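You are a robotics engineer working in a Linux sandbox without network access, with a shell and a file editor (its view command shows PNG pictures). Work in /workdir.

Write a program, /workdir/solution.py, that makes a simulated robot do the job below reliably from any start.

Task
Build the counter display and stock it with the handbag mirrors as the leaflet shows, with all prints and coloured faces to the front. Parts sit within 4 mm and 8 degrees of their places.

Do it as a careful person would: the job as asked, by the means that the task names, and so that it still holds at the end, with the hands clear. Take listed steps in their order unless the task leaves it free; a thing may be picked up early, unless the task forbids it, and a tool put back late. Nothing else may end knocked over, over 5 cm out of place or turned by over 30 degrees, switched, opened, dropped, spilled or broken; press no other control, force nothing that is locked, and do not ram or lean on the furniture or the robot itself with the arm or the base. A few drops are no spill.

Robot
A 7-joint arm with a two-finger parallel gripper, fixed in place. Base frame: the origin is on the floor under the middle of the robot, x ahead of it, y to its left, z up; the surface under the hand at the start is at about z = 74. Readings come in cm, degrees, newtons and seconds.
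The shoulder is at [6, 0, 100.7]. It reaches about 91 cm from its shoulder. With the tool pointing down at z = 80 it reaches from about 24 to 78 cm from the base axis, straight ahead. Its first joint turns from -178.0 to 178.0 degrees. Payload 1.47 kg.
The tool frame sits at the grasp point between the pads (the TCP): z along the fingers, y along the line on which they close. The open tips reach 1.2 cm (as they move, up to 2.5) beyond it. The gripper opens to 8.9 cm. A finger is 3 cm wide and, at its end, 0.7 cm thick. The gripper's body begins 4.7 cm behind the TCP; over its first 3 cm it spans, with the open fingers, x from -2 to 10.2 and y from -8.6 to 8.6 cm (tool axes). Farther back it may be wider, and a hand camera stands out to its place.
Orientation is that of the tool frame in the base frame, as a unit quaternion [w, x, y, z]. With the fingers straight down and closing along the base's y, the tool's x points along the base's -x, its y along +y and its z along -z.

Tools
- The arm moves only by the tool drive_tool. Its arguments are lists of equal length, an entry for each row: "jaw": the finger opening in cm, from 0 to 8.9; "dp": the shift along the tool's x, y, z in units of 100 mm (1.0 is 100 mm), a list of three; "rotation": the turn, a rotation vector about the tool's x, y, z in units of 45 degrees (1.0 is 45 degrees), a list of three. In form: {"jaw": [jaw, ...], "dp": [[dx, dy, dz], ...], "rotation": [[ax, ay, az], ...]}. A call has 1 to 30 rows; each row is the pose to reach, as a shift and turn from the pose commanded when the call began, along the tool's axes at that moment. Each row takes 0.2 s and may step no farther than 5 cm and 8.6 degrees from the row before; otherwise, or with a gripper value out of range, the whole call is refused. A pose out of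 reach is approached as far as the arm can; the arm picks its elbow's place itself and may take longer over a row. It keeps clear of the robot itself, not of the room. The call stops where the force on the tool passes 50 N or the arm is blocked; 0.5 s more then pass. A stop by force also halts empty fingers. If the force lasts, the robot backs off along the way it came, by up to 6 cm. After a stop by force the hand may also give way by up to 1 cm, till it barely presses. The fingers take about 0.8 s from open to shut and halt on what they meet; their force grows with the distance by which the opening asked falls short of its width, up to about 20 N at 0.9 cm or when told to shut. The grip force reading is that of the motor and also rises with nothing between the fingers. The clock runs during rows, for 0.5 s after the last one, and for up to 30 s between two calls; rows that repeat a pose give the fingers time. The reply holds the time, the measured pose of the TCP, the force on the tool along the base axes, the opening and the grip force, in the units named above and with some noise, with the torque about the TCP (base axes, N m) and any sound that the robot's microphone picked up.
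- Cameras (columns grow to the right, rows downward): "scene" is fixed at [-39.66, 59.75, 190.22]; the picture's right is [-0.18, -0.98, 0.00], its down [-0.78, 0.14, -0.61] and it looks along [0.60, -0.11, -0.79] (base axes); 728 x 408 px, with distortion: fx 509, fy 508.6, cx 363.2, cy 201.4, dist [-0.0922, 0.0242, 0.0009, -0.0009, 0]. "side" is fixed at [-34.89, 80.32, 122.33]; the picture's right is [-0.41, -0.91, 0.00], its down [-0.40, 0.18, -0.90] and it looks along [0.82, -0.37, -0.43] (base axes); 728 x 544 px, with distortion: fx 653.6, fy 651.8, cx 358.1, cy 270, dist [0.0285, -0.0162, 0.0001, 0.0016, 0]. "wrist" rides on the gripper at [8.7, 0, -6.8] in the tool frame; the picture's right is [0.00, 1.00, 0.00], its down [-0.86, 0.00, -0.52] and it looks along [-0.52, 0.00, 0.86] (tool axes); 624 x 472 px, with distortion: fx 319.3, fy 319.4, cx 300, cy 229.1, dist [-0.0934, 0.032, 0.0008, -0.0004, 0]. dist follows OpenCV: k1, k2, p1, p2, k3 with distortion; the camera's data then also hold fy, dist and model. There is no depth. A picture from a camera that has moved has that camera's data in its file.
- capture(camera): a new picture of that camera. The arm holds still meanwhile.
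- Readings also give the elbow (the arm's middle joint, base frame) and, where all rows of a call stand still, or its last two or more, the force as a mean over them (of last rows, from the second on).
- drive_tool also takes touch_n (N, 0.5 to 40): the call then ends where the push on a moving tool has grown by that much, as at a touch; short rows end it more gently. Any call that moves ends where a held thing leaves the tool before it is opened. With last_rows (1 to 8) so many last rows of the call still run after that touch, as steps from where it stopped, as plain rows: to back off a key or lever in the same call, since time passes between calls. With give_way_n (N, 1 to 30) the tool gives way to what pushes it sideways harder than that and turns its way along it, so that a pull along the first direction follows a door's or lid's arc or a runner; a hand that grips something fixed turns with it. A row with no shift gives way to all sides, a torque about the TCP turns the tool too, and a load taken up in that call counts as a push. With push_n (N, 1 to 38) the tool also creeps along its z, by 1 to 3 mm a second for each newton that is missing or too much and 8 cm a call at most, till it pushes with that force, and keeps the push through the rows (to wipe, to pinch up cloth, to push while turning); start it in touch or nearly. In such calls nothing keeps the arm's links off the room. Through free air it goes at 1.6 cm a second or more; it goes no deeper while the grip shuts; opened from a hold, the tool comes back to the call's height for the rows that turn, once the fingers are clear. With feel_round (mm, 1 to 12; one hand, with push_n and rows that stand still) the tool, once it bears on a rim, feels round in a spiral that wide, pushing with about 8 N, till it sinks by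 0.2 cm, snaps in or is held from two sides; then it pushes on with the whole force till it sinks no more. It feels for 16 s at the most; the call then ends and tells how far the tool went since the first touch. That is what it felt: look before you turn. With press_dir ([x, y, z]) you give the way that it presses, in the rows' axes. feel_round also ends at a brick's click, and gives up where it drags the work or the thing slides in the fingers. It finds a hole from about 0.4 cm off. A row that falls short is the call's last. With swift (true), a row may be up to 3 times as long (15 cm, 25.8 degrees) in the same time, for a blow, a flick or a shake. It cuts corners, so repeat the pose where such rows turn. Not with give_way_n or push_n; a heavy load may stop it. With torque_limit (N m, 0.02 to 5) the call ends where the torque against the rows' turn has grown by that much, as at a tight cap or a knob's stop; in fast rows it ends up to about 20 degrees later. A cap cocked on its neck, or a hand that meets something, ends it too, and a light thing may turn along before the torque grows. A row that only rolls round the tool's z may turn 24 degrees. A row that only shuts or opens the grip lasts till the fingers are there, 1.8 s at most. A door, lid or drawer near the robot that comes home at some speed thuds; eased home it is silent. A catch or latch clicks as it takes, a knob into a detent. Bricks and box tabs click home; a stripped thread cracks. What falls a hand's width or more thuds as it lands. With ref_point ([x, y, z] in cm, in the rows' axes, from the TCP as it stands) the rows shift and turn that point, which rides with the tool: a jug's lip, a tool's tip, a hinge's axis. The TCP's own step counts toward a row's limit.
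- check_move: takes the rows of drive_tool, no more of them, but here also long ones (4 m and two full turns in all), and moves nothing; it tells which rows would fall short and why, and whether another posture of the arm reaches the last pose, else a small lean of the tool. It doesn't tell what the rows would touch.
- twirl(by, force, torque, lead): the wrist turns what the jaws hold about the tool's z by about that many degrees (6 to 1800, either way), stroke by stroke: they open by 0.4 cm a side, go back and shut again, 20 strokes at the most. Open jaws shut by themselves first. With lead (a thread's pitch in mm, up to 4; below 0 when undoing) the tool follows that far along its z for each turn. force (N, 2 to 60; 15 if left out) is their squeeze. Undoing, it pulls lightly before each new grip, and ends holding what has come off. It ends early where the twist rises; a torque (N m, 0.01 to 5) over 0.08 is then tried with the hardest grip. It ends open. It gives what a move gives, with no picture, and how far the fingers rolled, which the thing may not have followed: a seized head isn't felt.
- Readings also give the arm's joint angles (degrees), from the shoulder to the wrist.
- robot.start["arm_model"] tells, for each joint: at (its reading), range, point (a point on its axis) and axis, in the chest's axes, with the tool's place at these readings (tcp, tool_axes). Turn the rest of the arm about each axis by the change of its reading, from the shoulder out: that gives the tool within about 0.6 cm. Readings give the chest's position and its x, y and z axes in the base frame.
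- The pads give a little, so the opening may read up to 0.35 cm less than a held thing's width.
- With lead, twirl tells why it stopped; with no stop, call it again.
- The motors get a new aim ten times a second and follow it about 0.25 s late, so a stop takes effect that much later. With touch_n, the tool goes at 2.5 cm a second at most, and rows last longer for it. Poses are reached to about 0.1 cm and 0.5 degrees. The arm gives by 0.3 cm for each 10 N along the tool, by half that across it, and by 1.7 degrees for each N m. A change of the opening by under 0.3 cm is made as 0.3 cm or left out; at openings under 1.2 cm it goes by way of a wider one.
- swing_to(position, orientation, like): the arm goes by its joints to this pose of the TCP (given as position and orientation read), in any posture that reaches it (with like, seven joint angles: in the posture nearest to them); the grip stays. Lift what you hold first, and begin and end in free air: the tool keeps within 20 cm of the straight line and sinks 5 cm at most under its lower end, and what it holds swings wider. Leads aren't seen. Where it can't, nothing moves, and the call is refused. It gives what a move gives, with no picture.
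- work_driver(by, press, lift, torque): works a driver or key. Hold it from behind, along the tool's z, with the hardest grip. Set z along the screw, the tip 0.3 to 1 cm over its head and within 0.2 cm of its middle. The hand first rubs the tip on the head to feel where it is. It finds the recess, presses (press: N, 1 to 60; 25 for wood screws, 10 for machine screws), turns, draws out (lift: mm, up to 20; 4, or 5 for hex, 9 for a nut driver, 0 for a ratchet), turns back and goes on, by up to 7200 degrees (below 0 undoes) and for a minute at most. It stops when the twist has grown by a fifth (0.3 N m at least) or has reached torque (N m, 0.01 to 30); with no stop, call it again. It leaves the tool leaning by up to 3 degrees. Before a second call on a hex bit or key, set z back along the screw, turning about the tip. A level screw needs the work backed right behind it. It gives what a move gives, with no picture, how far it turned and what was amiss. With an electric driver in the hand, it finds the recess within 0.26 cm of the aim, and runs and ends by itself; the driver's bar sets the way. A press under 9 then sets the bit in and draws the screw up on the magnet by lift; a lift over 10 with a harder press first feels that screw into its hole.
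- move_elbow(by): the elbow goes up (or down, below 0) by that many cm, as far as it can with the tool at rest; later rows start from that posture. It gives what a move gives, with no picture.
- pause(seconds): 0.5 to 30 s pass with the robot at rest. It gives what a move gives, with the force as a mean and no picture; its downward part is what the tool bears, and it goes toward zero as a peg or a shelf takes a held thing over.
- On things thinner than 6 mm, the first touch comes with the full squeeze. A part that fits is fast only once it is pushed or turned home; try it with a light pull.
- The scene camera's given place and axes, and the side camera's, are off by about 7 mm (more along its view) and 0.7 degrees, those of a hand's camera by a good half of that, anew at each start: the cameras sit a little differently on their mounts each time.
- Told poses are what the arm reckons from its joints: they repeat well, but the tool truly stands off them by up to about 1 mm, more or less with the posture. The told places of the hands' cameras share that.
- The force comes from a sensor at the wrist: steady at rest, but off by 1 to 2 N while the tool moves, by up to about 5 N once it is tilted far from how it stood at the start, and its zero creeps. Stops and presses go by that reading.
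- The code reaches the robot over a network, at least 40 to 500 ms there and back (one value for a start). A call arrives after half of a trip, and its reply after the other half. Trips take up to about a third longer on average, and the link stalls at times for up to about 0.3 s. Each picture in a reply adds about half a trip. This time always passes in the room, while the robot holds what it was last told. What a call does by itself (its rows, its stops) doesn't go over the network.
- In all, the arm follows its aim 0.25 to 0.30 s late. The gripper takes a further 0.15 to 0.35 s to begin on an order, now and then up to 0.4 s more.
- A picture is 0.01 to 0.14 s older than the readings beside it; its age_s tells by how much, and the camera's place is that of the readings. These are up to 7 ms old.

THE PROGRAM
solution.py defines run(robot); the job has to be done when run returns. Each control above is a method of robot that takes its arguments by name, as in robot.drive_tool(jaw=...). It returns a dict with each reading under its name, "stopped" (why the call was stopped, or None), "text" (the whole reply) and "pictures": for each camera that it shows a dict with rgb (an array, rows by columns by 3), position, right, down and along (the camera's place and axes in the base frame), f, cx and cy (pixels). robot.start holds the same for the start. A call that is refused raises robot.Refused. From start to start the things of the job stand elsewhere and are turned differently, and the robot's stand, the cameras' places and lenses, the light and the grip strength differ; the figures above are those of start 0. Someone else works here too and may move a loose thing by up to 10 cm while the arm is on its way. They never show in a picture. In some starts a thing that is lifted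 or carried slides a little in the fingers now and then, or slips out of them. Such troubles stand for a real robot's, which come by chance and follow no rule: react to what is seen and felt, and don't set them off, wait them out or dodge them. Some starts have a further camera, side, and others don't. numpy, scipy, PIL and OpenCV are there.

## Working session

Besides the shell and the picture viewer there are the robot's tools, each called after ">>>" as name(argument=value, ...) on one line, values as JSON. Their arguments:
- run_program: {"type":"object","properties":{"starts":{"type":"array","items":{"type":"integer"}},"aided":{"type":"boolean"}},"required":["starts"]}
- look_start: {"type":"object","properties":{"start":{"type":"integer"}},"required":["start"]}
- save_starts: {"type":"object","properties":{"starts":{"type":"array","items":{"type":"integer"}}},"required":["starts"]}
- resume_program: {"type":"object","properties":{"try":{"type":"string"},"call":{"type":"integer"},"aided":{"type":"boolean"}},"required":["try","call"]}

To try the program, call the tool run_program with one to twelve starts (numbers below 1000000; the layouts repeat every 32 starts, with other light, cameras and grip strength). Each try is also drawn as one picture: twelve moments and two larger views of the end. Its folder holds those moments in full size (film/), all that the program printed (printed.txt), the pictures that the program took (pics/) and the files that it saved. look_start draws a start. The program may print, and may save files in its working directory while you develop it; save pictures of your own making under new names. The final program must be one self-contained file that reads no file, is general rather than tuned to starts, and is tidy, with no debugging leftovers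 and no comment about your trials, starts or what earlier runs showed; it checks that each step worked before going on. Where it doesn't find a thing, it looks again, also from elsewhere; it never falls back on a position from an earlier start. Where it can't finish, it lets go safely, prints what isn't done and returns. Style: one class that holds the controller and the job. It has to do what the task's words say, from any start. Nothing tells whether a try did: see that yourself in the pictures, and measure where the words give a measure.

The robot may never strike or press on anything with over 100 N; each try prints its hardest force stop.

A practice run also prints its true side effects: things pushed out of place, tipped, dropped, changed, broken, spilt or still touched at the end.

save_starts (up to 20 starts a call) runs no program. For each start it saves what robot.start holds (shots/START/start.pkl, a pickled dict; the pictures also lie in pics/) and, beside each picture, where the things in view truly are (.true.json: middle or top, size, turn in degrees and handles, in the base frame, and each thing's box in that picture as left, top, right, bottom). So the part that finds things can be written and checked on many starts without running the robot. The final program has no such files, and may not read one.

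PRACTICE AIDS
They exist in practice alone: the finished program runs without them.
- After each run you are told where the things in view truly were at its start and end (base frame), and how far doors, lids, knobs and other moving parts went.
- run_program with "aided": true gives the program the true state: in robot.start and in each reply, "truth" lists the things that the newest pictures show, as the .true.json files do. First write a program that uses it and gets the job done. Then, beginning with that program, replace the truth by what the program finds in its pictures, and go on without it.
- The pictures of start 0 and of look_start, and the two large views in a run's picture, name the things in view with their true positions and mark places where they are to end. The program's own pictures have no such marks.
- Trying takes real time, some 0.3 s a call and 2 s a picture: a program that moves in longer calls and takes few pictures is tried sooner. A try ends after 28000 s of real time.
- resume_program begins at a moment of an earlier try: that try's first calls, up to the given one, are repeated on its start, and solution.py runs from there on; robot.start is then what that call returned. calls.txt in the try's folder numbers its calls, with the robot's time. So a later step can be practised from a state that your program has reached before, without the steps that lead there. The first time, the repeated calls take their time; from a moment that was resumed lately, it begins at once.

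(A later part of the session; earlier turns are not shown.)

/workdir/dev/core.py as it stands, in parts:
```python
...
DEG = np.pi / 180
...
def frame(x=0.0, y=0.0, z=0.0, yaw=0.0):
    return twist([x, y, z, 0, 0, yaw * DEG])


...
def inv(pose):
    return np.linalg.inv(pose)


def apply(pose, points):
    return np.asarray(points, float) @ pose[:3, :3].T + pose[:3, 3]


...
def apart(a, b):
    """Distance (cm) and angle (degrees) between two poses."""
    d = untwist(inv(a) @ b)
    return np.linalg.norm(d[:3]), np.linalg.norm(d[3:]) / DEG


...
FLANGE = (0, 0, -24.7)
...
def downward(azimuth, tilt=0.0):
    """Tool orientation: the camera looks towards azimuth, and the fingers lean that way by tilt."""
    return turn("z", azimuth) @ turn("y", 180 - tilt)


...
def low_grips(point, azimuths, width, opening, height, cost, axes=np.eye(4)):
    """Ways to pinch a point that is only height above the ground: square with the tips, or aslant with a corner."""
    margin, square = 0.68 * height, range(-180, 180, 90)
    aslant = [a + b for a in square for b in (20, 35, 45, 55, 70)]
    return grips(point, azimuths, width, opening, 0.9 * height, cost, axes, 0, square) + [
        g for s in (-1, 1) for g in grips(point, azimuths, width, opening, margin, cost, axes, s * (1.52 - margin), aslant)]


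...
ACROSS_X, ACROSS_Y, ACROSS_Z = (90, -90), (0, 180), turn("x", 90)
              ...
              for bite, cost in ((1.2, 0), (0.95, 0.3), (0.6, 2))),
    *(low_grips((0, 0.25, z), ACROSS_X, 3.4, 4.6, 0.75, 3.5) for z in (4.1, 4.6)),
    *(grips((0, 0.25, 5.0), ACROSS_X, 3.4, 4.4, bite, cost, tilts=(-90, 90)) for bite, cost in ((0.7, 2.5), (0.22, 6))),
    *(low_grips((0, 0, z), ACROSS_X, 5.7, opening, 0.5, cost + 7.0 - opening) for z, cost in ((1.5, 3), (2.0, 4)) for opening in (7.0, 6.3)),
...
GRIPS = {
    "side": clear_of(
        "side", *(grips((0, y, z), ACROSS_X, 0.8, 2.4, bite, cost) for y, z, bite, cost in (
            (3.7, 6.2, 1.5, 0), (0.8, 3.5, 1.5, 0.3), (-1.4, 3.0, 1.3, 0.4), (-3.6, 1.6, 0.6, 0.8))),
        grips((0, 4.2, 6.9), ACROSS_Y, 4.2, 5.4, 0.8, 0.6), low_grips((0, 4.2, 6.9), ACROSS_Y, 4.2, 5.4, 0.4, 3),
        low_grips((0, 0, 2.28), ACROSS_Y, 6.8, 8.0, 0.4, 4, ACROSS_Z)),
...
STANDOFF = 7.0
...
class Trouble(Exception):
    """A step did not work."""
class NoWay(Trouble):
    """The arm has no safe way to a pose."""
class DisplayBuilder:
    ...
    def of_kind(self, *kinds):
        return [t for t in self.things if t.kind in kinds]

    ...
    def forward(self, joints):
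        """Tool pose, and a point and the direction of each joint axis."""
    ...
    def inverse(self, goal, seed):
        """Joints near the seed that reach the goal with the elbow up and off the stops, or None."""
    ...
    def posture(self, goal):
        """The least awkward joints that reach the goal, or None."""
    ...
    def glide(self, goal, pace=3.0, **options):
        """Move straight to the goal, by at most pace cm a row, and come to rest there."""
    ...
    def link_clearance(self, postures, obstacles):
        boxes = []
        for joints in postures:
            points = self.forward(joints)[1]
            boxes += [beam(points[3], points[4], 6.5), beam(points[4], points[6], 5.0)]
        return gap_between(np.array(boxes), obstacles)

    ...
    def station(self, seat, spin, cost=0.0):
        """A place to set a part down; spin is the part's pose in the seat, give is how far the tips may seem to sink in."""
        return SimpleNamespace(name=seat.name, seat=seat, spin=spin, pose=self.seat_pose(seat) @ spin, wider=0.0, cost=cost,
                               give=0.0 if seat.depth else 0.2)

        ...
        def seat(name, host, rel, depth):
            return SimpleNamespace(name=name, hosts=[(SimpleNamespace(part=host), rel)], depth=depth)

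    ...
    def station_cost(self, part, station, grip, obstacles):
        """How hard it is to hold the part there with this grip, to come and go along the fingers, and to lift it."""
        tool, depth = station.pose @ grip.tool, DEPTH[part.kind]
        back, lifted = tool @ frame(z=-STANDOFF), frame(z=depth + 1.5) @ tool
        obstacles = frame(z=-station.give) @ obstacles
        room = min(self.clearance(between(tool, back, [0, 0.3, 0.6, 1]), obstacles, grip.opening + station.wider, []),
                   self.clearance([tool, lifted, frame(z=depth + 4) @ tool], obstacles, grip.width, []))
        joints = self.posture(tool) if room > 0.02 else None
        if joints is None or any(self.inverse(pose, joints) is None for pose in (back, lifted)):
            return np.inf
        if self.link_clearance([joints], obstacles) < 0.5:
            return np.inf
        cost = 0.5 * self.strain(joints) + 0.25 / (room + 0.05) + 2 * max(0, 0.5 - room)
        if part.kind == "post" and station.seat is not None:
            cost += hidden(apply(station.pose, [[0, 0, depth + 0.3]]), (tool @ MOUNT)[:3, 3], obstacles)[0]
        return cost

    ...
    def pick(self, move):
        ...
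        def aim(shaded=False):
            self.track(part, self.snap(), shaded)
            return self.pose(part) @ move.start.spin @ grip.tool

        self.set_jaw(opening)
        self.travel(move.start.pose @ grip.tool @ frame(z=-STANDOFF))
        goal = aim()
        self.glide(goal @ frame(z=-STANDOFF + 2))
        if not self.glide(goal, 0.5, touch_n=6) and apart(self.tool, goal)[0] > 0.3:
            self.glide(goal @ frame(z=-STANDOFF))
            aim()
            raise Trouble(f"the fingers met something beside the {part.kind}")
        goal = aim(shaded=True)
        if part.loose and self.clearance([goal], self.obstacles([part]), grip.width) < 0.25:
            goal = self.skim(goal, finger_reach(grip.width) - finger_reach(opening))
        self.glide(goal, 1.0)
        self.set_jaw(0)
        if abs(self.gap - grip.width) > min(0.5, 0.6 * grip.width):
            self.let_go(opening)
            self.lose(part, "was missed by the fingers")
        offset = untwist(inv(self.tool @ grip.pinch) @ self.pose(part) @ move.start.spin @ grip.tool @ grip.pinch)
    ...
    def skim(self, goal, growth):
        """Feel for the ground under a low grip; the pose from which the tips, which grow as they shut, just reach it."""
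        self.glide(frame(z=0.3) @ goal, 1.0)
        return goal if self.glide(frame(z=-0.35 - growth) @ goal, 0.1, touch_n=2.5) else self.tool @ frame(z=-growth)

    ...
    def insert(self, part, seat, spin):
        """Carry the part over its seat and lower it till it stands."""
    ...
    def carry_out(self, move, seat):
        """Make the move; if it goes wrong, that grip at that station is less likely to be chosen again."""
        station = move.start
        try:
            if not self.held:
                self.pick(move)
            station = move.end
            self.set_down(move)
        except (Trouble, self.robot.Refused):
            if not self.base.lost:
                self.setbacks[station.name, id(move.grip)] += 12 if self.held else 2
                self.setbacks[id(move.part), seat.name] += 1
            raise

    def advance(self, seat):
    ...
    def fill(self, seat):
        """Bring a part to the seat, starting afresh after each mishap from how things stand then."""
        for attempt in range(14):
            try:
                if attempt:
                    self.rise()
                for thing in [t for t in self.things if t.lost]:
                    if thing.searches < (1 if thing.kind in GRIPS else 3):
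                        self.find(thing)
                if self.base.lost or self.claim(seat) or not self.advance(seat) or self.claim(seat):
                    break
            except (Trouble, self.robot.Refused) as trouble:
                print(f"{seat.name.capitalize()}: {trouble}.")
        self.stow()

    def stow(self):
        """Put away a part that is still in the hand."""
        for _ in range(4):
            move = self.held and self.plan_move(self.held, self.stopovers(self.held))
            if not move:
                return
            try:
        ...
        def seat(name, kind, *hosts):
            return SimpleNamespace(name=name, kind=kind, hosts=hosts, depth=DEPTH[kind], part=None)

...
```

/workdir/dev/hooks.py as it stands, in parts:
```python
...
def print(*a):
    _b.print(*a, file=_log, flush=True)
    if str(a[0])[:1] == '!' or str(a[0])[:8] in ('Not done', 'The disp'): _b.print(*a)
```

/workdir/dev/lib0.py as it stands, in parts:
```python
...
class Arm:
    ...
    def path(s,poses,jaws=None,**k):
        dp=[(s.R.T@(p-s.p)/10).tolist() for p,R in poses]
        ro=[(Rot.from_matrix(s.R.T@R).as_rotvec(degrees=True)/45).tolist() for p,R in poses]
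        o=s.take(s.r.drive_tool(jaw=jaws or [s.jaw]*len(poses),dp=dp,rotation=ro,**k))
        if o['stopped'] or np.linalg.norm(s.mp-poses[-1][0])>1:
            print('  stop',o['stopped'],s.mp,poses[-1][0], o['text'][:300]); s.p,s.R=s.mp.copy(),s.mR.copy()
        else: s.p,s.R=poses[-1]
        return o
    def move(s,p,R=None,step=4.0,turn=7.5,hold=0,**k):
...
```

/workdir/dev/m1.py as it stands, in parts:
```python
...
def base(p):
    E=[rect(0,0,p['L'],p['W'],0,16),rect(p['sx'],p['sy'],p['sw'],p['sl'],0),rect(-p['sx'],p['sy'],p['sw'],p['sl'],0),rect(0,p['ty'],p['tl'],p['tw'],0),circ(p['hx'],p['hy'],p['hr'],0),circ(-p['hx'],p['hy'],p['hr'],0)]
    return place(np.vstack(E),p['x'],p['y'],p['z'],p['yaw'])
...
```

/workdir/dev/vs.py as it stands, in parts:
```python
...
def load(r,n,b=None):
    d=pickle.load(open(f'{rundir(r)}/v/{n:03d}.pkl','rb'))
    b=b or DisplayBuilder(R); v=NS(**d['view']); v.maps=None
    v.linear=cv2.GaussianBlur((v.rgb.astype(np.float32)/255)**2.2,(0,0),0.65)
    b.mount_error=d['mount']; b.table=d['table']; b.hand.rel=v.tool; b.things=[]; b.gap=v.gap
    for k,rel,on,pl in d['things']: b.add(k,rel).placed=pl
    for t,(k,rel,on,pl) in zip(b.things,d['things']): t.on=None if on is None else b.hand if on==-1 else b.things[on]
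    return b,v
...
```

```bash
cd /workdir; sed -n '622,627p;632,637p;668,676p;684,686p' runs/025_start202/log.txt | cut -c1-260; sed -n '966,1060p' runs/025_start202/log.txt | grep -v "   fit\|search" | cut -c1-230; cat dev/vs.py
```

```text
 plan yellow -> slot 5 cost 16.27 pinch [0.0, 0.25, 4.6] w 3.4 gcost 3.5 look [-0.   -0.34  0.94] z [-0.   -0.94 -0.34] worldz [ 0.35  0.02 -0.94] -> [-0.94 -0.04 -0.34] open 4.6 9.1s
   fit yellow+0 v[217] share 0.70 n 142 d [-0.09, -0.01, 0.05, -0.0, -0.1, -0.49] sd [0.04, 0.01, 0.03, 0.14, 0.13, 0.31] 0.4s
     glide 0.5 {'touch_n': 6} err [0.02, -0.02, 0.0, -0.05, 0.09, -0.29] F [-0.4 -0.8 -0.4]
   fit yellow+0 v[218] share 0.75 n 103 d [0.18, 0.02, -0.06, -0.06, 0.0, -0.08] sd [0.05, 0.01, 0.02, 0.12, 0.11, 0.31] 0.3s
     shut 0.0 22.3 [-0.6  -0.61 -0.56]
Yellow mirror of the middle row: the yellow was missed by the fingers.
 plan yellow -> slot 5 cost 17.36 pinch [0.0, 0.25, 4.1] w 3.4 gcost 3.5 look [-0.   -0.34  0.94] z [-0.   -0.94 -0.34] worldz [ 0.34  0.01 -0.94] -> [-0.94 -0.04 -0.34] open 4.6 7.0s
   fit yellow+0 v[227] share 0.71 n 141 d [-0.1, -0.01, 0.05, -0.0, -0.14, -0.6] sd [0.04, 0.01, 0.03, 0.14, 0.14, 0.32] 0.4s
     glide 0.5 {'touch_n': 6} err [-0.02, 0.01, 0.02, -0.03, -0.04, 0.04] F [-0.6 -0.8 -0.9]
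   fit yellow+0 v[228] share 0.74 n 98 d [0.07, 0.01, 0.02, -0.04, -0.14, 0.07] sd [0.04, 0.01, 0.02, 0.13, 0.12, 0.39] 0.3s
     shut 0.0 21.8 [-0.48 -0.78 -0.79]
Yellow mirror of the middle row: the yellow was missed by the fingers.
 plan yellow -> yellow mirror of the middle row cost 3.48 pinch [0.0, 0.25, 4.7] w 3.4 gcost 0.3 look [-0.   -0.98 -0.17] z [ 0.    0.17 -0.98] worldz [ 0.69  0.02 -0.72] -> [ 0.16  0.02 -0.99] open 4.8 0.7s
   swing REFUSED it found no way there; nothing moved [14.0, -39.0, 17.0, 163.0, -75.0, 20.0, -80.0] [-4.0, -50.0, 44.0, 171.0, -145.0, -13.0, 5.0] [42.0, 16.0, 98.0] [30.0, 11.0, 85.0]
   swing REFUSED it found no way there; nothing moved [4.0, -44.0, 31.0, 167.0, -110.0, 3.0, -38.0] [-4.0, -50.0, 44.0, 171.0, -145.0, -13.0, 5.0] [36.0, 20.0, 94.0] [30.0, 11.0, 85.0]
   swing REFUSED it found no way there; nothing moved [0.0, -47.0, 36.0, 170.0, -124.0, -4.0, -20.0] [-4.0, -50.0, 44.0, 171.0, -145.0, -13.0, 5.0] [33.0, 17.0, 89.0] [30.0, 11.0, 85.0]
   swing REFUSED it found no way there; nothing moved [0.0, -47.0, 36.0, 170.0, -124.0, -4.0, -20.0] [-2.0, -48.0, 40.0, 170.0, -136.0, -9.0, -6.0] [33.0, 17.0, 89.0] [31.0, 15.0, 87.0]
   swing OFF 10 dt 1.1 [0.0, -47.0, 36.0, 170.0, -124.0, -4.0, -20.0] [-1.0, -47.0, 39.0, 169.0, -132.0, -6.0, -11.0] [-1.0, -48.0, 36.0, 171.0, -124.0, -6.0, -21.0]
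   swing REFUSED it found no way there; nothing moved [-1.0, -48.0, 36.0, 171.0, -124.0, -6.0, -21.0] [-2.0, -48.0, 40.0, 170.0, -136.0, -9.0, -6.0] [32.0, 16.0, 88.0] [31.0, 15.0, 87.0]
Yellow mirror of the middle row: the arm cannot swing that way.
 plan yellow -> yellow mirror of the middle row cost 4.15 pinch [0.0, 0.25, 4.7] w 3.4 gcost 2 look [-0. -1. -0.] z [ 0.  0. -1.] worldz [ 0.55  0.02 -0.83] -> [-0.01  0.   -1.  ] open 4.8 0.5s
 plan yellow -> yellow mirror of the middle row cost 5.48 pinch [0.0, 0.25, 4.7] w 3.4 gcost 0.3 look [-0.   -0.98 -0.17] z [ 0.    0.17 -0.98] worldz [ 0.69  0.02 -0.72] -> [ 0.16  0.02 -0.99] open 4.8 2.0s
Yellow mirror of the middle row: the arm did not arrive (None).
 plan yellow -> yellow mirror of the middle row cost 5.66 pinch [0.0, 0.25, 4.6] w 3.4 gcost 3.5 look [-0. -1. -0.] z [ 0.  0. -1.] worldz [ 0.55  0.02 -0.83] -> [-0.01  0.   -1.  ] open 4.6 4.2s
 plan yellow -> slot 8 cost 17.92 pinch [0.0, 0.25, 4.1] w 3.4 gcost 3.5 look [-0.   -0.34  0.94] z [-0.   -0.94 -0.34] worldz [ 0.33  0.04 -0.94] -> [-0.94 -0.04 -0.34] open 4.6 3.4s
     glide 0.5 {'touch_n': 6} err [0.05, 0.03, 0.02, 0.21, 0.02, -0.13] F [-1.2 -1.1 -0.3]
     shut 0.0 21.5 [-1.18 -0.75 -0.3 ]
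Yellow mirror of the middle row: the yellow was missed by the fingers.
   swing OFF 1 dt 16.9 [26.0, -40.0, 3.0, 152.0, 2.0, 68.0, 153.0] [37.0, -16.0, -0.0, 150.0, 3.0, 44.0, -52.0] [37.0, -16.0, -1.0, 150.0, 3.0, 44.0, -51.0]
  found? yellow v[317, 318, 319, 320] share 0.80 n 585 [36.96, 20.11, 76.29, 69.43, -68.47, -68.92] TRUE handbag mirror off [-0.06  0.03 -0.2 ] tilt 90 vs 90
 plan yellow -> slot 3 cost 16.18 pinch [0.0, 0.25, 4.7] w 3.4 gcost 2.3 look [-0.    0.94 -0.34] z [ 0.   -0.34 -0.94] worldz [ 0.94  0.01 -0.35] -> [ 0.34  0.01 -0.94] open 4.8 2.7s
     glide 0.5 {'touch_n': 6} err [-5.56, -0.06, 2.09, -0.18, 0.21, 0.16] F [-1.4 -0.9 -1.4]
     shut 0.0 19.9 [-1.44 -0.91 -1.36]
Yellow mirror of the middle row: the yellow was missed by the fingers.
   swing OFF 0 dt 15.8 [31.0, -39.0, -0.0, 152.0, -0.0, 68.0, 155.0] [37.0, -16.0, -0.0, 150.0, 3.0, 44.0, -52.0] [37.0, -16.0, -0.0, 150.0, 4.0, 44.0, -52.0]
  found? yellow v[327, 328, 329, 330] share 0.80 n 585 [36.94, 20.12, 76.3, 70.01, -68.94, -68.69] TRUE handbag mirror off [-0.04  0.02 -0.18] tilt 90 vs 90
 plan yellow -> slot 8 cost 17.21 pinch [0.0, 0.25, 4.1] w 3.4 gcost 3.5 look [-0.    0.94 -0.34] z [ 0.   -0.34 -0.94] worldz [ 0.94  0.01 -0.34] -> [-0.35 -0.01 -0.94] open 4.6 3.6s
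     glide 0.5 {'touch_n': 6} err [-4.54, -0.04, 1.64, -0.1, -0.06, -0.01] F [-1.5 -0.9 -1.5]
     shut 0.0 23.0 [-1.65 -0.92 -1.47]
Yellow mirror of the middle row: the yellow was missed by the fingers.
   swing OFF 0 dt 17.0 [31.0, -39.0, 0.0, 152.0, -1.0, 68.0, 155.0] [37.0, -16.0, -0.0, 150.0, 3.0, 44.0, -52.0] [37.0, -16.0, -0.0, 150.0, 3.0, 44.0, -52.0]
  found? yellow v[337, 338, 339, 340] share 0.80 n 585 [36.95, 20.11, 76.32, 69.58, -68.76, -68.72] TRUE handbag mirror off [-0.05  0.03 -0.22] tilt 90 vs 90
 plan yellow -> slot 8 cost 17.15 pinch [0.0, 0.25, 4.6] w 3.4 gcost 3.5 look [-0.    0.94 -0.34] z [ 0.   -0.34 -0.94] worldz [ 0.94  0.01 -0.34] -> [-0.35 -0.01 -0.94] open 4.6 3.3s
     glide 0.5 {'touch_n': 6} err [-3.73, -0.0, 1.43, -0.33, -0.05, -0.11] F [-1.3 -1.2 -1.6]
     shut 0.0 22.7 [-1.25 -1.19 -1.54]
Yellow mirror of the middle row: the yellow was missed by the fingers.
   swing OFF 2 dt 17.1 [31.0, -39.0, -0.0, 152.0, -1.0, 68.0, 155.0] [37.0, -16.0, -0.0, 150.0, 3.0, 43.0, -52.0] [39.0, -16.0, -2.0, 150.0, 3.0, 44.0, -51.0]
  found? yellow v[347, 348, 349, 350] share 0.80 n 585 [36.95, 20.12, 76.33, 70.07, -69.02, -68.67] TRUE handbag mirror off [-0.05  0.02 -0.21] tilt 90 vs 90
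 plan yellow -> slot 8 cost 17.45 pinch [0.0, 0.0, 2.0] w 5.7 gcost 4.0 look [-0.   -0.34  0.94] z [-0.   -0.94 -0.34] worldz [ 0.35  0.01 -0.94] -> [-0.94 -0.04 -0.34] open 7.0 3.3s
     glide 0.5 {'touch_n': 6} err [0.03, 0.01, 0.0, -0.12, 0.02, 0.04] F [-1.  -1.3 -0.6]
     glide 0.1 {'touch_n': 2.5} err [-0.02, 0.01, 0.03, -0.09, -0.14, -0.21] F [-1.  -1.3 -0.7]
     shut 5.72 27.3 [-0.9  -1.34 -0.47]
     TRUTH v353 handbag mirror off(tool axes) [0.09 0.09 0.21] dz -0.23 tilt 90 vs 90 yaw 1 gap 5.72
     TRUTH v354 handbag mirror off(tool axes) [ 0.11 -0.01  0.25] dz 0.03 tilt 3 vs 0 yaw 0 gap 5.72
     glide 0.5 {'touch_n': 8} err [0.0, -0.02, 0.04, -0.07, -0.07, 0.16] F [-2.4 -0.9 -1.4]
     TRUTH v355 handbag mirror off(tool axes) [ 0.02 -0.01  0.3 ] dz -0.08 tilt 1 vs 0 yaw -1 gap 5.72
     glide 0.5 {'touch_n': 8} err [-0.02, -0.02, 0.04, -0.07, -0.07, 0.16] F [-2.3 -0.9 -1.5]
   reply t 2850.5 stopped in row 18: the force on the tool changed by as much as was ask []
     glide 0.1 {'touch_n': 5} err [0.04, 0.03, 0.79, -0.01, 0.09, 0.26] F [-2.1 -0.8 -0.2]
     seated [-0.03, 0.04, -0.01, -0.15, 0.04, 0.23]
 plan yellow -> yellow mirror of the middle row cost 1.04 pinch [0.0, 0.25, 4.7] w 3.4 gcost 0.3 look [-0.   -0.98 -0.17] z [ 0.    0.17 -0.98] worldz [ 0.17  0.01 -0.99] -> [ 0.16  0.02 -0.99] open 4.8 0.1s
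     glide 0.5 {'touch_n': 6} err [-0.04, -0.01, 0.0, -0.13, -0.14, 0.16] F [-0.8 -1.3 -0.6]
     shut 3.35 28.0 [-0.73 -1.4  -0.38]
     TRUTH v359 handbag mirror off(tool axes) [0.03 0.11 0.  ] dz -0.01 tilt 0 vs 0 yaw 0 gap 3.35
     TRUTH v360 handbag mirror off(tool axes) [-0.04 -0.03  0.06] dz -0.05 tilt 1 vs 0 yaw 0 gap 3.35
     glide 0.5 {'touch_n': 8} err [-0.02, 0.04, 0.01, -0.45, -0.01, 0.16] F [-0.8 -1.2 -1.2]
     TRUTH v361 handbag mirror off(tool axes) [ 0.01 -0.02  0.06] dz -0.06 tilt 0 vs 1 yaw 0 gap 3.35
     glide 0.5 {'touch_n': 8} err [-0.07, -0.02, -0.02, -0.45, -0.01, 0.16] F [-0.8 -1.2 -1.2]
   reply t 2893.0 stopped in row 21: the force on the tool changed by as much as was ask []
     glide 0.1 {'touch_n': 5} err [0.02, -0.05, 0.74, -0.22, 0.01, 0.18] F [-0.8 -1.3 -0.2]
     seated [0.04, 0.02, -0.06, -0.27, -0.11, 0.17]
"""contact sheet of a run's saved views: vs.py RUN "[ids]" [cols] [scale] [overlay]"""
import sys, glob, pickle, numpy as np, cv2
sys.path.insert(0,'/workdir/dev'); sys.path.insert(0,'/workdir/tmp')
import core as C
from core import *
from types import SimpleNamespace as NS
class R:
    start=pickle.load(open('/workdir/shots/16/start.pkl','rb'))
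def rundir(r):
    r=str(r).split('_'); return sorted(glob.glob(f'/workdir/runs/{int(r[0]):03d}_start'+(r[1] if len(r)>1 else '*')))[0]
def load(r,n,b=None):
    d=pickle.load(open(f'{rundir(r)}/v/{n:03d}.pkl','rb'))
    b=b or DisplayBuilder(R); v=NS(**d['view']); v.maps=None
    v.linear=cv2.GaussianBlur((v.rgb.astype(np.float32)/255)**2.2,(0,0),0.65)
    b.mount_error=d['mount']; b.table=d['table']; b.hand.rel=v.tool; b.things=[]; b.gap=v.gap
    for k,rel,on,pl in d['things']: b.add(k,rel).placed=pl
    for t,(k,rel,on,pl) in zip(b.things,d['things']): t.on=None if on is None else b.hand if on==-1 else b.things[on]
    return b,v
def draw(b,v,sc=1,things=None,crop=None):
    im=v.rgb; x0=y0=0
    if crop is not None: x0,y0,x1,y1=crop; im=im[y0:y1,x0:x1]
    im=cv2.resize(im,None,fx=sc,fy=sc,interpolation=cv2.INTER_CUBIC if sc>1 else cv2.INTER_AREA)
    for t in (b.things if things is None else things):
        P=b.pose(t); s=b.outline(v,moved(P,t.model.edges),np.concatenate([P@grown(t.model.boxes,-.015),b.blockers(v,[t])]))
        for p in s.pixels: cv2.circle(im,tuple((((p-[x0,y0]+.5)*sc-.5)*16).astype(int).tolist()),12 if sc>1.5 else 6,(0,255,0),-1,cv2.LINE_AA,4)
    return im
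def sheet(ims,cols,path='/workdir/tmp/a.png'):
    h=max(i.shape[0] for i in ims); w=max(i.shape[1] for i in ims)
    S=np.zeros((h*((len(ims)+cols-1)//cols),w*cols,3),np.uint8)
    for k,i in enumerate(ims): S[k//cols*h:k//cols*h+i.shape[0],k%cols*w:k%cols*w+i.shape[1]]=i
    cv2.imwrite(path,S[...,::-1])
if __name__=='__main__':
    a=sys.argv; ids=list(eval(a[2])); cols=int(a[3]) if len(a)>3 else 3; sc=float(a[4]) if len(a)>4 else 1; ov=int(a[5]) if len(a)>5 else 0
    crop=eval(a[6]) if len(a)>6 else None
    ims=[]
    for n in ids:
        b,v=load(a[1],n); im=draw(b,v,sc,None if ov else [],crop); im=np.ascontiguousarray(im)
        cv2.putText(im,str(n),(5,18),0,.6,(255,0,0),2); ims.append(im)
    sheet(ims,cols)
def ortho(b,v,P,x0,x1,y0,y1,res=60,grid=True):
    """plane z=0 of P"""
    X,Y=np.meshgrid(np.arange(x0,x1,1/res),np.arange(y1,y0,-1/res))
    px,ok=b.project(v,apply(P,np.stack([X,Y,0*X],-1)))
    im=cv2.remap(v.rgb,px.astype(np.float32),None,cv2.INTER_CUBIC); im[~ok]=0
    im=(255*(im/255.)**.7).astype(np.uint8)
    if grid:
        for x in np.arange(np.ceil(x0*2)/2,x1,.5):
            for y in np.arange(np.ceil(y0*2)/2,y1,.5): cv2.circle(im,(int(round((x-x0)*res)),int(round((y1-y)*res))),2 if x%1==0 and y%1==0 else 1,(0,255,0) if x*y else (255,0,0),-1)
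    return im
```

```bash
cd /workdir/dev; head -c 600 ../runs/025_start202/calls.txt; python3 - <<'E'
from vs import *
for r in ('25_200','25_202','25_204','25_206','25_207','25_208'):
    b,v=load(r,150); print(r,round(b.table,2),[(t.kind,round(t.rel[2,3],2)) for t in b.things if t.on is None])
b,v=load('25_202',217); print(np.round(b.arm.range/DEG))
rack=b.of_kind('mirror rack')[0]; p=[t for t in b.of_kind('yellow') if t.on is None][0]
print(np.round(inv(rack.rel)@p.rel,2))
E
grep -h "found? \(yellow\|blue\|pink\).*tilt 90" ../runs/02[45]_*/log.txt | sed 's/.*share//' | cut -c1-150; python3 vs.py 25_202 "[217,218,227,228]" 2 1 1
```

```text
1 1.8 s drive_tool
2 4.7 s swing_to
3 6.9 s swing_to
4 8.7 s drive_tool
5 8.8 s capture
6 11.5 s drive_tool
7 11.6 s capture
8 13.2 s swing_to
9 14.2 s drive_tool
10 14.2 s capture
11 16.9 s drive_tool
12 16.9 s capture
13 18.6 s swing_to
14 19.6 s drive_tool
15 19.6 s capture
16 22.3 s drive_tool
17 22.4 s capture
18 41.1 s swing_to
19 42.8 s swing_to
20 43.8 s drive_tool
21 43.9 s capture
22 45.9 s swing_to
23 46.9 s drive_tool
24 46.9 s capture
25 50.1 s swing_to
26 51.1 s drive_tool
27 51.2 s capture
28 52.7 s swing_to
29 53.8 s drive_tool
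30 53.8 s capture
31 58.5 s swing_to
32 59.5 s dri25_200 74.01 [('base', np.float64(74.04)), ('leaflet', np.float64(74.31)), ('plan', np.float64(74.09)), ('parts rack', np.float64(74.02)), ('mirror rack', np.float64(74.01)), ('sign rack', np.float64(74.0))]
25_202 74.14 [('base', np.float64(74.2)), ('leaflet', np.float64(74.55)), ('plan', np.float64(74.21)), ('parts rack', np.float64(74.09)), ('mirror rack', np.float64(74.15)), ('sign rack', np.float64(74.11))]
25_204 74.0 [('base', np.float64(74.02)), ('leaflet', np.float64(74.19)), ('plan', np.float64(74.19)), ('parts rack', np.float64(73.88)), ('mirror rack', np.float64(73.92)), ('sign rack', np.float64(73.88))]
25_206 74.04 [('base', np.float64(74.08)), ('leaflet', np.float64(74.44)), ('plan', np.float64(74.17)), ('parts rack', np.float64(73.99)), ('mirror rack', np.float64(74.06)), ('pink', np.float64(76.08)), ('sign rack', np.float64(74.0))]
25_207 74.01 [('base', np.float64(74.03)), ('leaflet', np.float64(74.35)), ('plan', np.float64(74.25)), ('parts rack', np.float64(73.95)), ('mirror rack', np.float64(74.0)), ('sign rack', np.float64(73.97))]
25_208 74.05 [('base', np.float64(74.11)), ('leaflet', np.float64(74.23)), ('plan', np.float64(74.31)), ('parts rack', np.float64(74.05)), ('mirror rack', np.float64(74.1)), ('sign rack', np.float64(74.1))]
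[[-175.  175.]
 [-116.  118.]
 [-175.  175.]
 [  -3.  181.]
 [-175.  175.]
 [ -95.  178.]
 [-175.  175.]]
[[-1.   -0.   -0.    0.11]
 [-0.    0.02  1.    4.03]
 [-0.    1.   -0.02  2.16]
 [ 0.    0.    0.    1.  ]]
 0.71 n 448 [3.55, 52.34, 76.15, 85.43, -33.42, -33.42] TRUE handbag mirror off [-0.02 -0.03 -0.05] tilt 90 vs 90
 0.75 n 497 [11.99, 50.02, 76.17, 84.81, -35.58, -35.58] TRUE handbag mirror off [-0.04 -0.02 -0.07] tilt 90 vs 90
 0.71 n 559 [36.89, 38.47, 76.09, 64.76, -74.75, -75.59] TRUE handbag mirror off [-0.22 -0.2  -0.02] tilt 90 vs 89
 0.75 n 497 [11.84, 50.1, 76.14, 84.89, -35.32, -35.32] TRUE handbag mirror off [-0.01 -0.08 -0.04] tilt 90 vs 90
 0.79 n 585 [37.16, 19.13, 76.32, 70.95, -67.89, -67.29] TRUE handbag mirror off [-0.06 -0.   -0.19] tilt 90 vs 91
 0.77 n 585 [37.31, 19.15, 76.27, 70.16, -67.73, -68.1] TRUE handbag mirror off [-0.11  0.05 -0.18] tilt 90 vs 90
 0.80 n 585 [37.42, 19.13, 76.31, 70.18, -67.91, -68.28] TRUE handbag mirror off [-0.02  0.05 -0.21] tilt 90 vs 90
 0.79 n 586 [37.26, 19.23, 76.31, 71.6, -64.69, -65.81] TRUE handbag mirror off [-0.07  0.05 -0.24] tilt 90 vs 89
 0.64 n 424 [37.82, 11.73, 75.3, 26.53, -25.97, -85.1] TRUE handbag mirror off [-1.96  7.32 -1.69] tilt 90 vs 34
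 0.80 n 585 [36.96, 20.11, 76.29, 69.43, -68.47, -68.92] TRUE handbag mirror off [-0.06  0.03 -0.2 ] tilt 90 vs 90
 0.80 n 585 [36.94, 20.12, 76.3, 70.01, -68.94, -68.69] TRUE handbag mirror off [-0.04  0.02 -0.18] tilt 90 vs 90
 0.80 n 585 [36.95, 20.11, 76.32, 69.58, -68.76, -68.72] TRUE handbag mirror off [-0.05  0.03 -0.22] tilt 90 vs 90
 0.80 n 585 [36.95, 20.12, 76.33, 70.07, -69.02, -68.67] TRUE handbag mirror off [-0.05  0.02 -0.21] tilt 90 vs 90
 0.78 n 571 [35.95, 34.44, 76.26, 70.08, -70.05, -68.71] TRUE handbag mirror off [-0.05 -0.04 -0.11] tilt 90 vs 91
 0.68 n 445 [40.25, 34.35, 76.21, 67.22, -72.41, -72.41] TRUE handbag mirror off [-0.16 -0.07 -0.11] tilt 90 vs 90
 0.79 n 572 [35.71, 26.99, 76.32, 71.19, -70.75, -67.42] TRUE handbag mirror off [-0.11 -0.06 -0.09] tilt 90 vs 92
 0.65 n 443 [32.38, 36.97, 76.25, 65.81, -74.44, -74.45] TRUE handbag mirror off [-0.1  -0.04 -0.15] tilt 90 vs 90
 0.79 n 559 [26.79, 30.06, 76.22, 66.9, -74.78, -74.08] TRUE handbag mirror off [-0.01 -0.02 -0.08] tilt 90 vs 91
```

View /workdir/tmp/a.png

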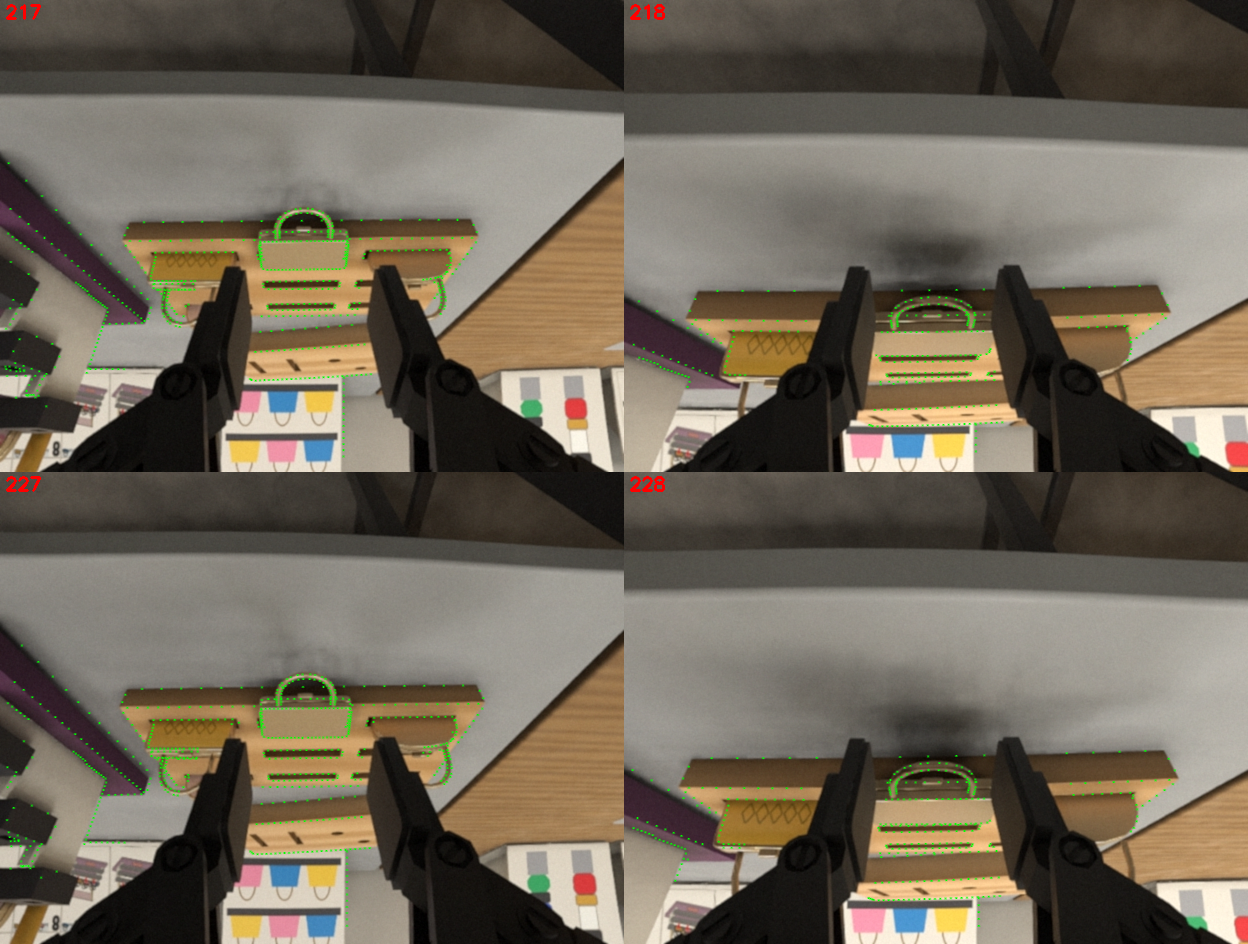

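```bash
cd /workdir/dev; python3 - <<'E'
s=open('core.py').read()
def rep(a,b):
    global s
    assert s.count(a)==1,(s.count(a),a)
    s=s.replace(a,b)
rep('''    *(low_grips((0, 0.25, z), ACROSS_X, 3.4, 4.6, 0.75, 3.5) for z in (4.1, 4.6)),
''','''    *(low_grips((0, 0.25, z), ACROSS_X, 3.4, 4.6, height, cost) for z, height, cost in ((4.6, 1.25, 2.8), (4.6, 0.75, 3.5), (4.1, 0.75, 3.5))),
''')
rep('''        joints = self.posture(tool) if room > 0.02 else None
        if joints is None or any(self.inverse(pose, joints) is None for pose in (back, lifted)):
            return np.inf
        if self.link_clearance([joints], obstacles) < 0.5:
            return np.inf
''','''        if room < 0.02:
            return np.inf
        for way in ((frame(z=depth + 5) @ tool, tool), (back, tool)):
            joints = self.posture(way[0])
            joints = None if joints is None else self.inverse(tool, joints)
            if joints is None or self.link_clearance([joints], obstacles) < 0.5:
                return np.inf
''')
rep('''        for way in ((frame(z=depth + 5) @ tool, tool), (back, tool)):
            joints = self.posture(way[0])
''','''        for entry in (frame(z=depth + 5) @ tool, back):
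            joints = self.posture(entry)
''')
rep('''        if not self.glide(goal, 0.5, touch_n=6) and apart(self.tool, goal)[0] > 0.3:
            self.glide(goal @ frame(z=-STANDOFF))
            aim()
            raise Trouble(f"the fingers met something beside the {part.kind}")
''','''        free = self.glide(goal, 0.5, touch_n=6)
        if apart(self.tool, goal)[0] > (0.6 if free else 0.3):
            self.glide(goal @ frame(z=-STANDOFF))
            aim()
            raise NoWay(f"the {part.kind} is out of reach") if free else Trouble(f"the fingers met something beside the {part.kind}")
''')
rep('''frame(z=-0.35 - growth)''','''frame(z=-0.55 - growth)''')
rep('''        """Make the move; if it goes wrong, that grip at that station is less likely to be chosen again."""''','''        """Make the move; if it goes wrong, that grip and its like are less likely to be chosen again at that station."""''')
rep('''        except (Trouble, self.robot.Refused):
            if not self.base.lost:
                self.setbacks[station.name, id(move.grip)] += 12 if self.held else 2
                self.setbacks[id(move.part), seat.name] += 1
            raise
''','''        except (Trouble, self.robot.Refused) as trouble:
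            if not self.base.lost:
                self.setbacks[station.name, id(move.grip)] += 12 if self.held else 2
                self.setbacks[id(move.part), seat.name] += 1
            for grip in GRIPS[move.part.kind] if move.part.loose else ():
                distance, angle = apart(grip.tool, move.grip.tool)
                if isinstance(trouble, NoWay) and angle < 17 or distance < 0.7 and angle < 5 and grip is not move.grip:
                    self.setbacks[station.name, id(grip)] += 8 if isinstance(trouble, NoWay) else 1
            raise
''')
open('core.py','w').write(s)
E
python3 - <<'E'
import sys; sys.path.insert(0,'/workdir/dev')
from vs import *
b,v=load('25_202',217)
print({k:len(g) for k,g in GRIPS.items()})
# postures of the poses that the robot refused or fell short of
for p,z in (((30,11,85),(.69,.02,-.72)),((37-3.7,20,78),(.94,.01,-.34)),((37-5.5,20,78.5),(.94,.01,-.34))):
    for az,t in ((0,np.degrees(np.arccos(-z[2]))),(180,-np.degrees(np.arccos(-z[2])))):
        T=frame(*p)@downward(az,t); q=b.posture(T); print(p,np.round(T[:3,2],2),np.round(apply(T,FLANGE)),None if q is None else (np.round(q/DEG),np.round(b.forward(q)[1][3:7]).tolist()))
print(np.round(b.arm.points,1))
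E
```

```text
{'side': 270, 'step': 468, 'post': 644, 'ticket': 234, 'header': 468, 'yellow': 552, 'blue': 552, 'pink': 552}
(30, 11, 85) [ 0.69  0.   -0.72] [ 13.  11. 103.] (array([  -6.,  -48.,   46.,  171., -144.,  -11.,    6.]), [[-13.0, 6.0, 123.0], [18.0, 12.0, 108.0], [18.0, 12.0, 108.0], [20.0, 11.0, 96.0]])
(30, 11, 85) [ 0.69 -0.   -0.72] [ 13.  11. 103.] None
(33.3, 20, 78) [ 0.94  0.   -0.34] [10. 20. 86.] (array([  74.,   15.,   -2.,  164., -108.,   69.,   -1.]), [[10.0, 12.0, 128.0], [13.0, 20.0, 94.0], [13.0, 20.0, 94.0], [19.0, 20.0, 83.0]])
(33.3, 20, 78) [ 0.94 -0.   -0.34] [10. 20. 86.] (array([  -6.,   42.,   65.,  167., -124.,  105.,  165.]), [[27.0, 3.0, 121.0], [13.0, 18.0, 93.0], [13.0, 18.0, 93.0], [19.0, 20.0, 83.0]])
(31.5, 20, 78.5) [ 0.94  0.   -0.34] [ 8. 20. 87.] (array([  78.,   13.,   -2.,  165., -103.,   69.,   -1.]), [[9.0, 11.0, 128.0], [11.0, 20.0, 94.0], [11.0, 20.0, 94.0], [17.0, 20.0, 84.0]])
(31.5, 20, 78.5) [ 0.94 -0.   -0.34] [ 8. 20. 87.] (array([  -6.,   45.,   69.,  169., -121.,  110.,  165.]), [[29.0, 3.0, 120.0], [11.0, 18.0, 94.0], [11.0, 18.0, 94.0], [17.0, 20.0, 84.0]])
[[  6.    0.  100.7]
 [  6.    0.  100.7]
 [  2.7  -7.1 129. ]
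 [  7.   -4.3 130.1]
 [ 35.4  16.  126.4]
 [ 35.4  16.  126.4]
 [ 41.4  20.7 116.7]]
```

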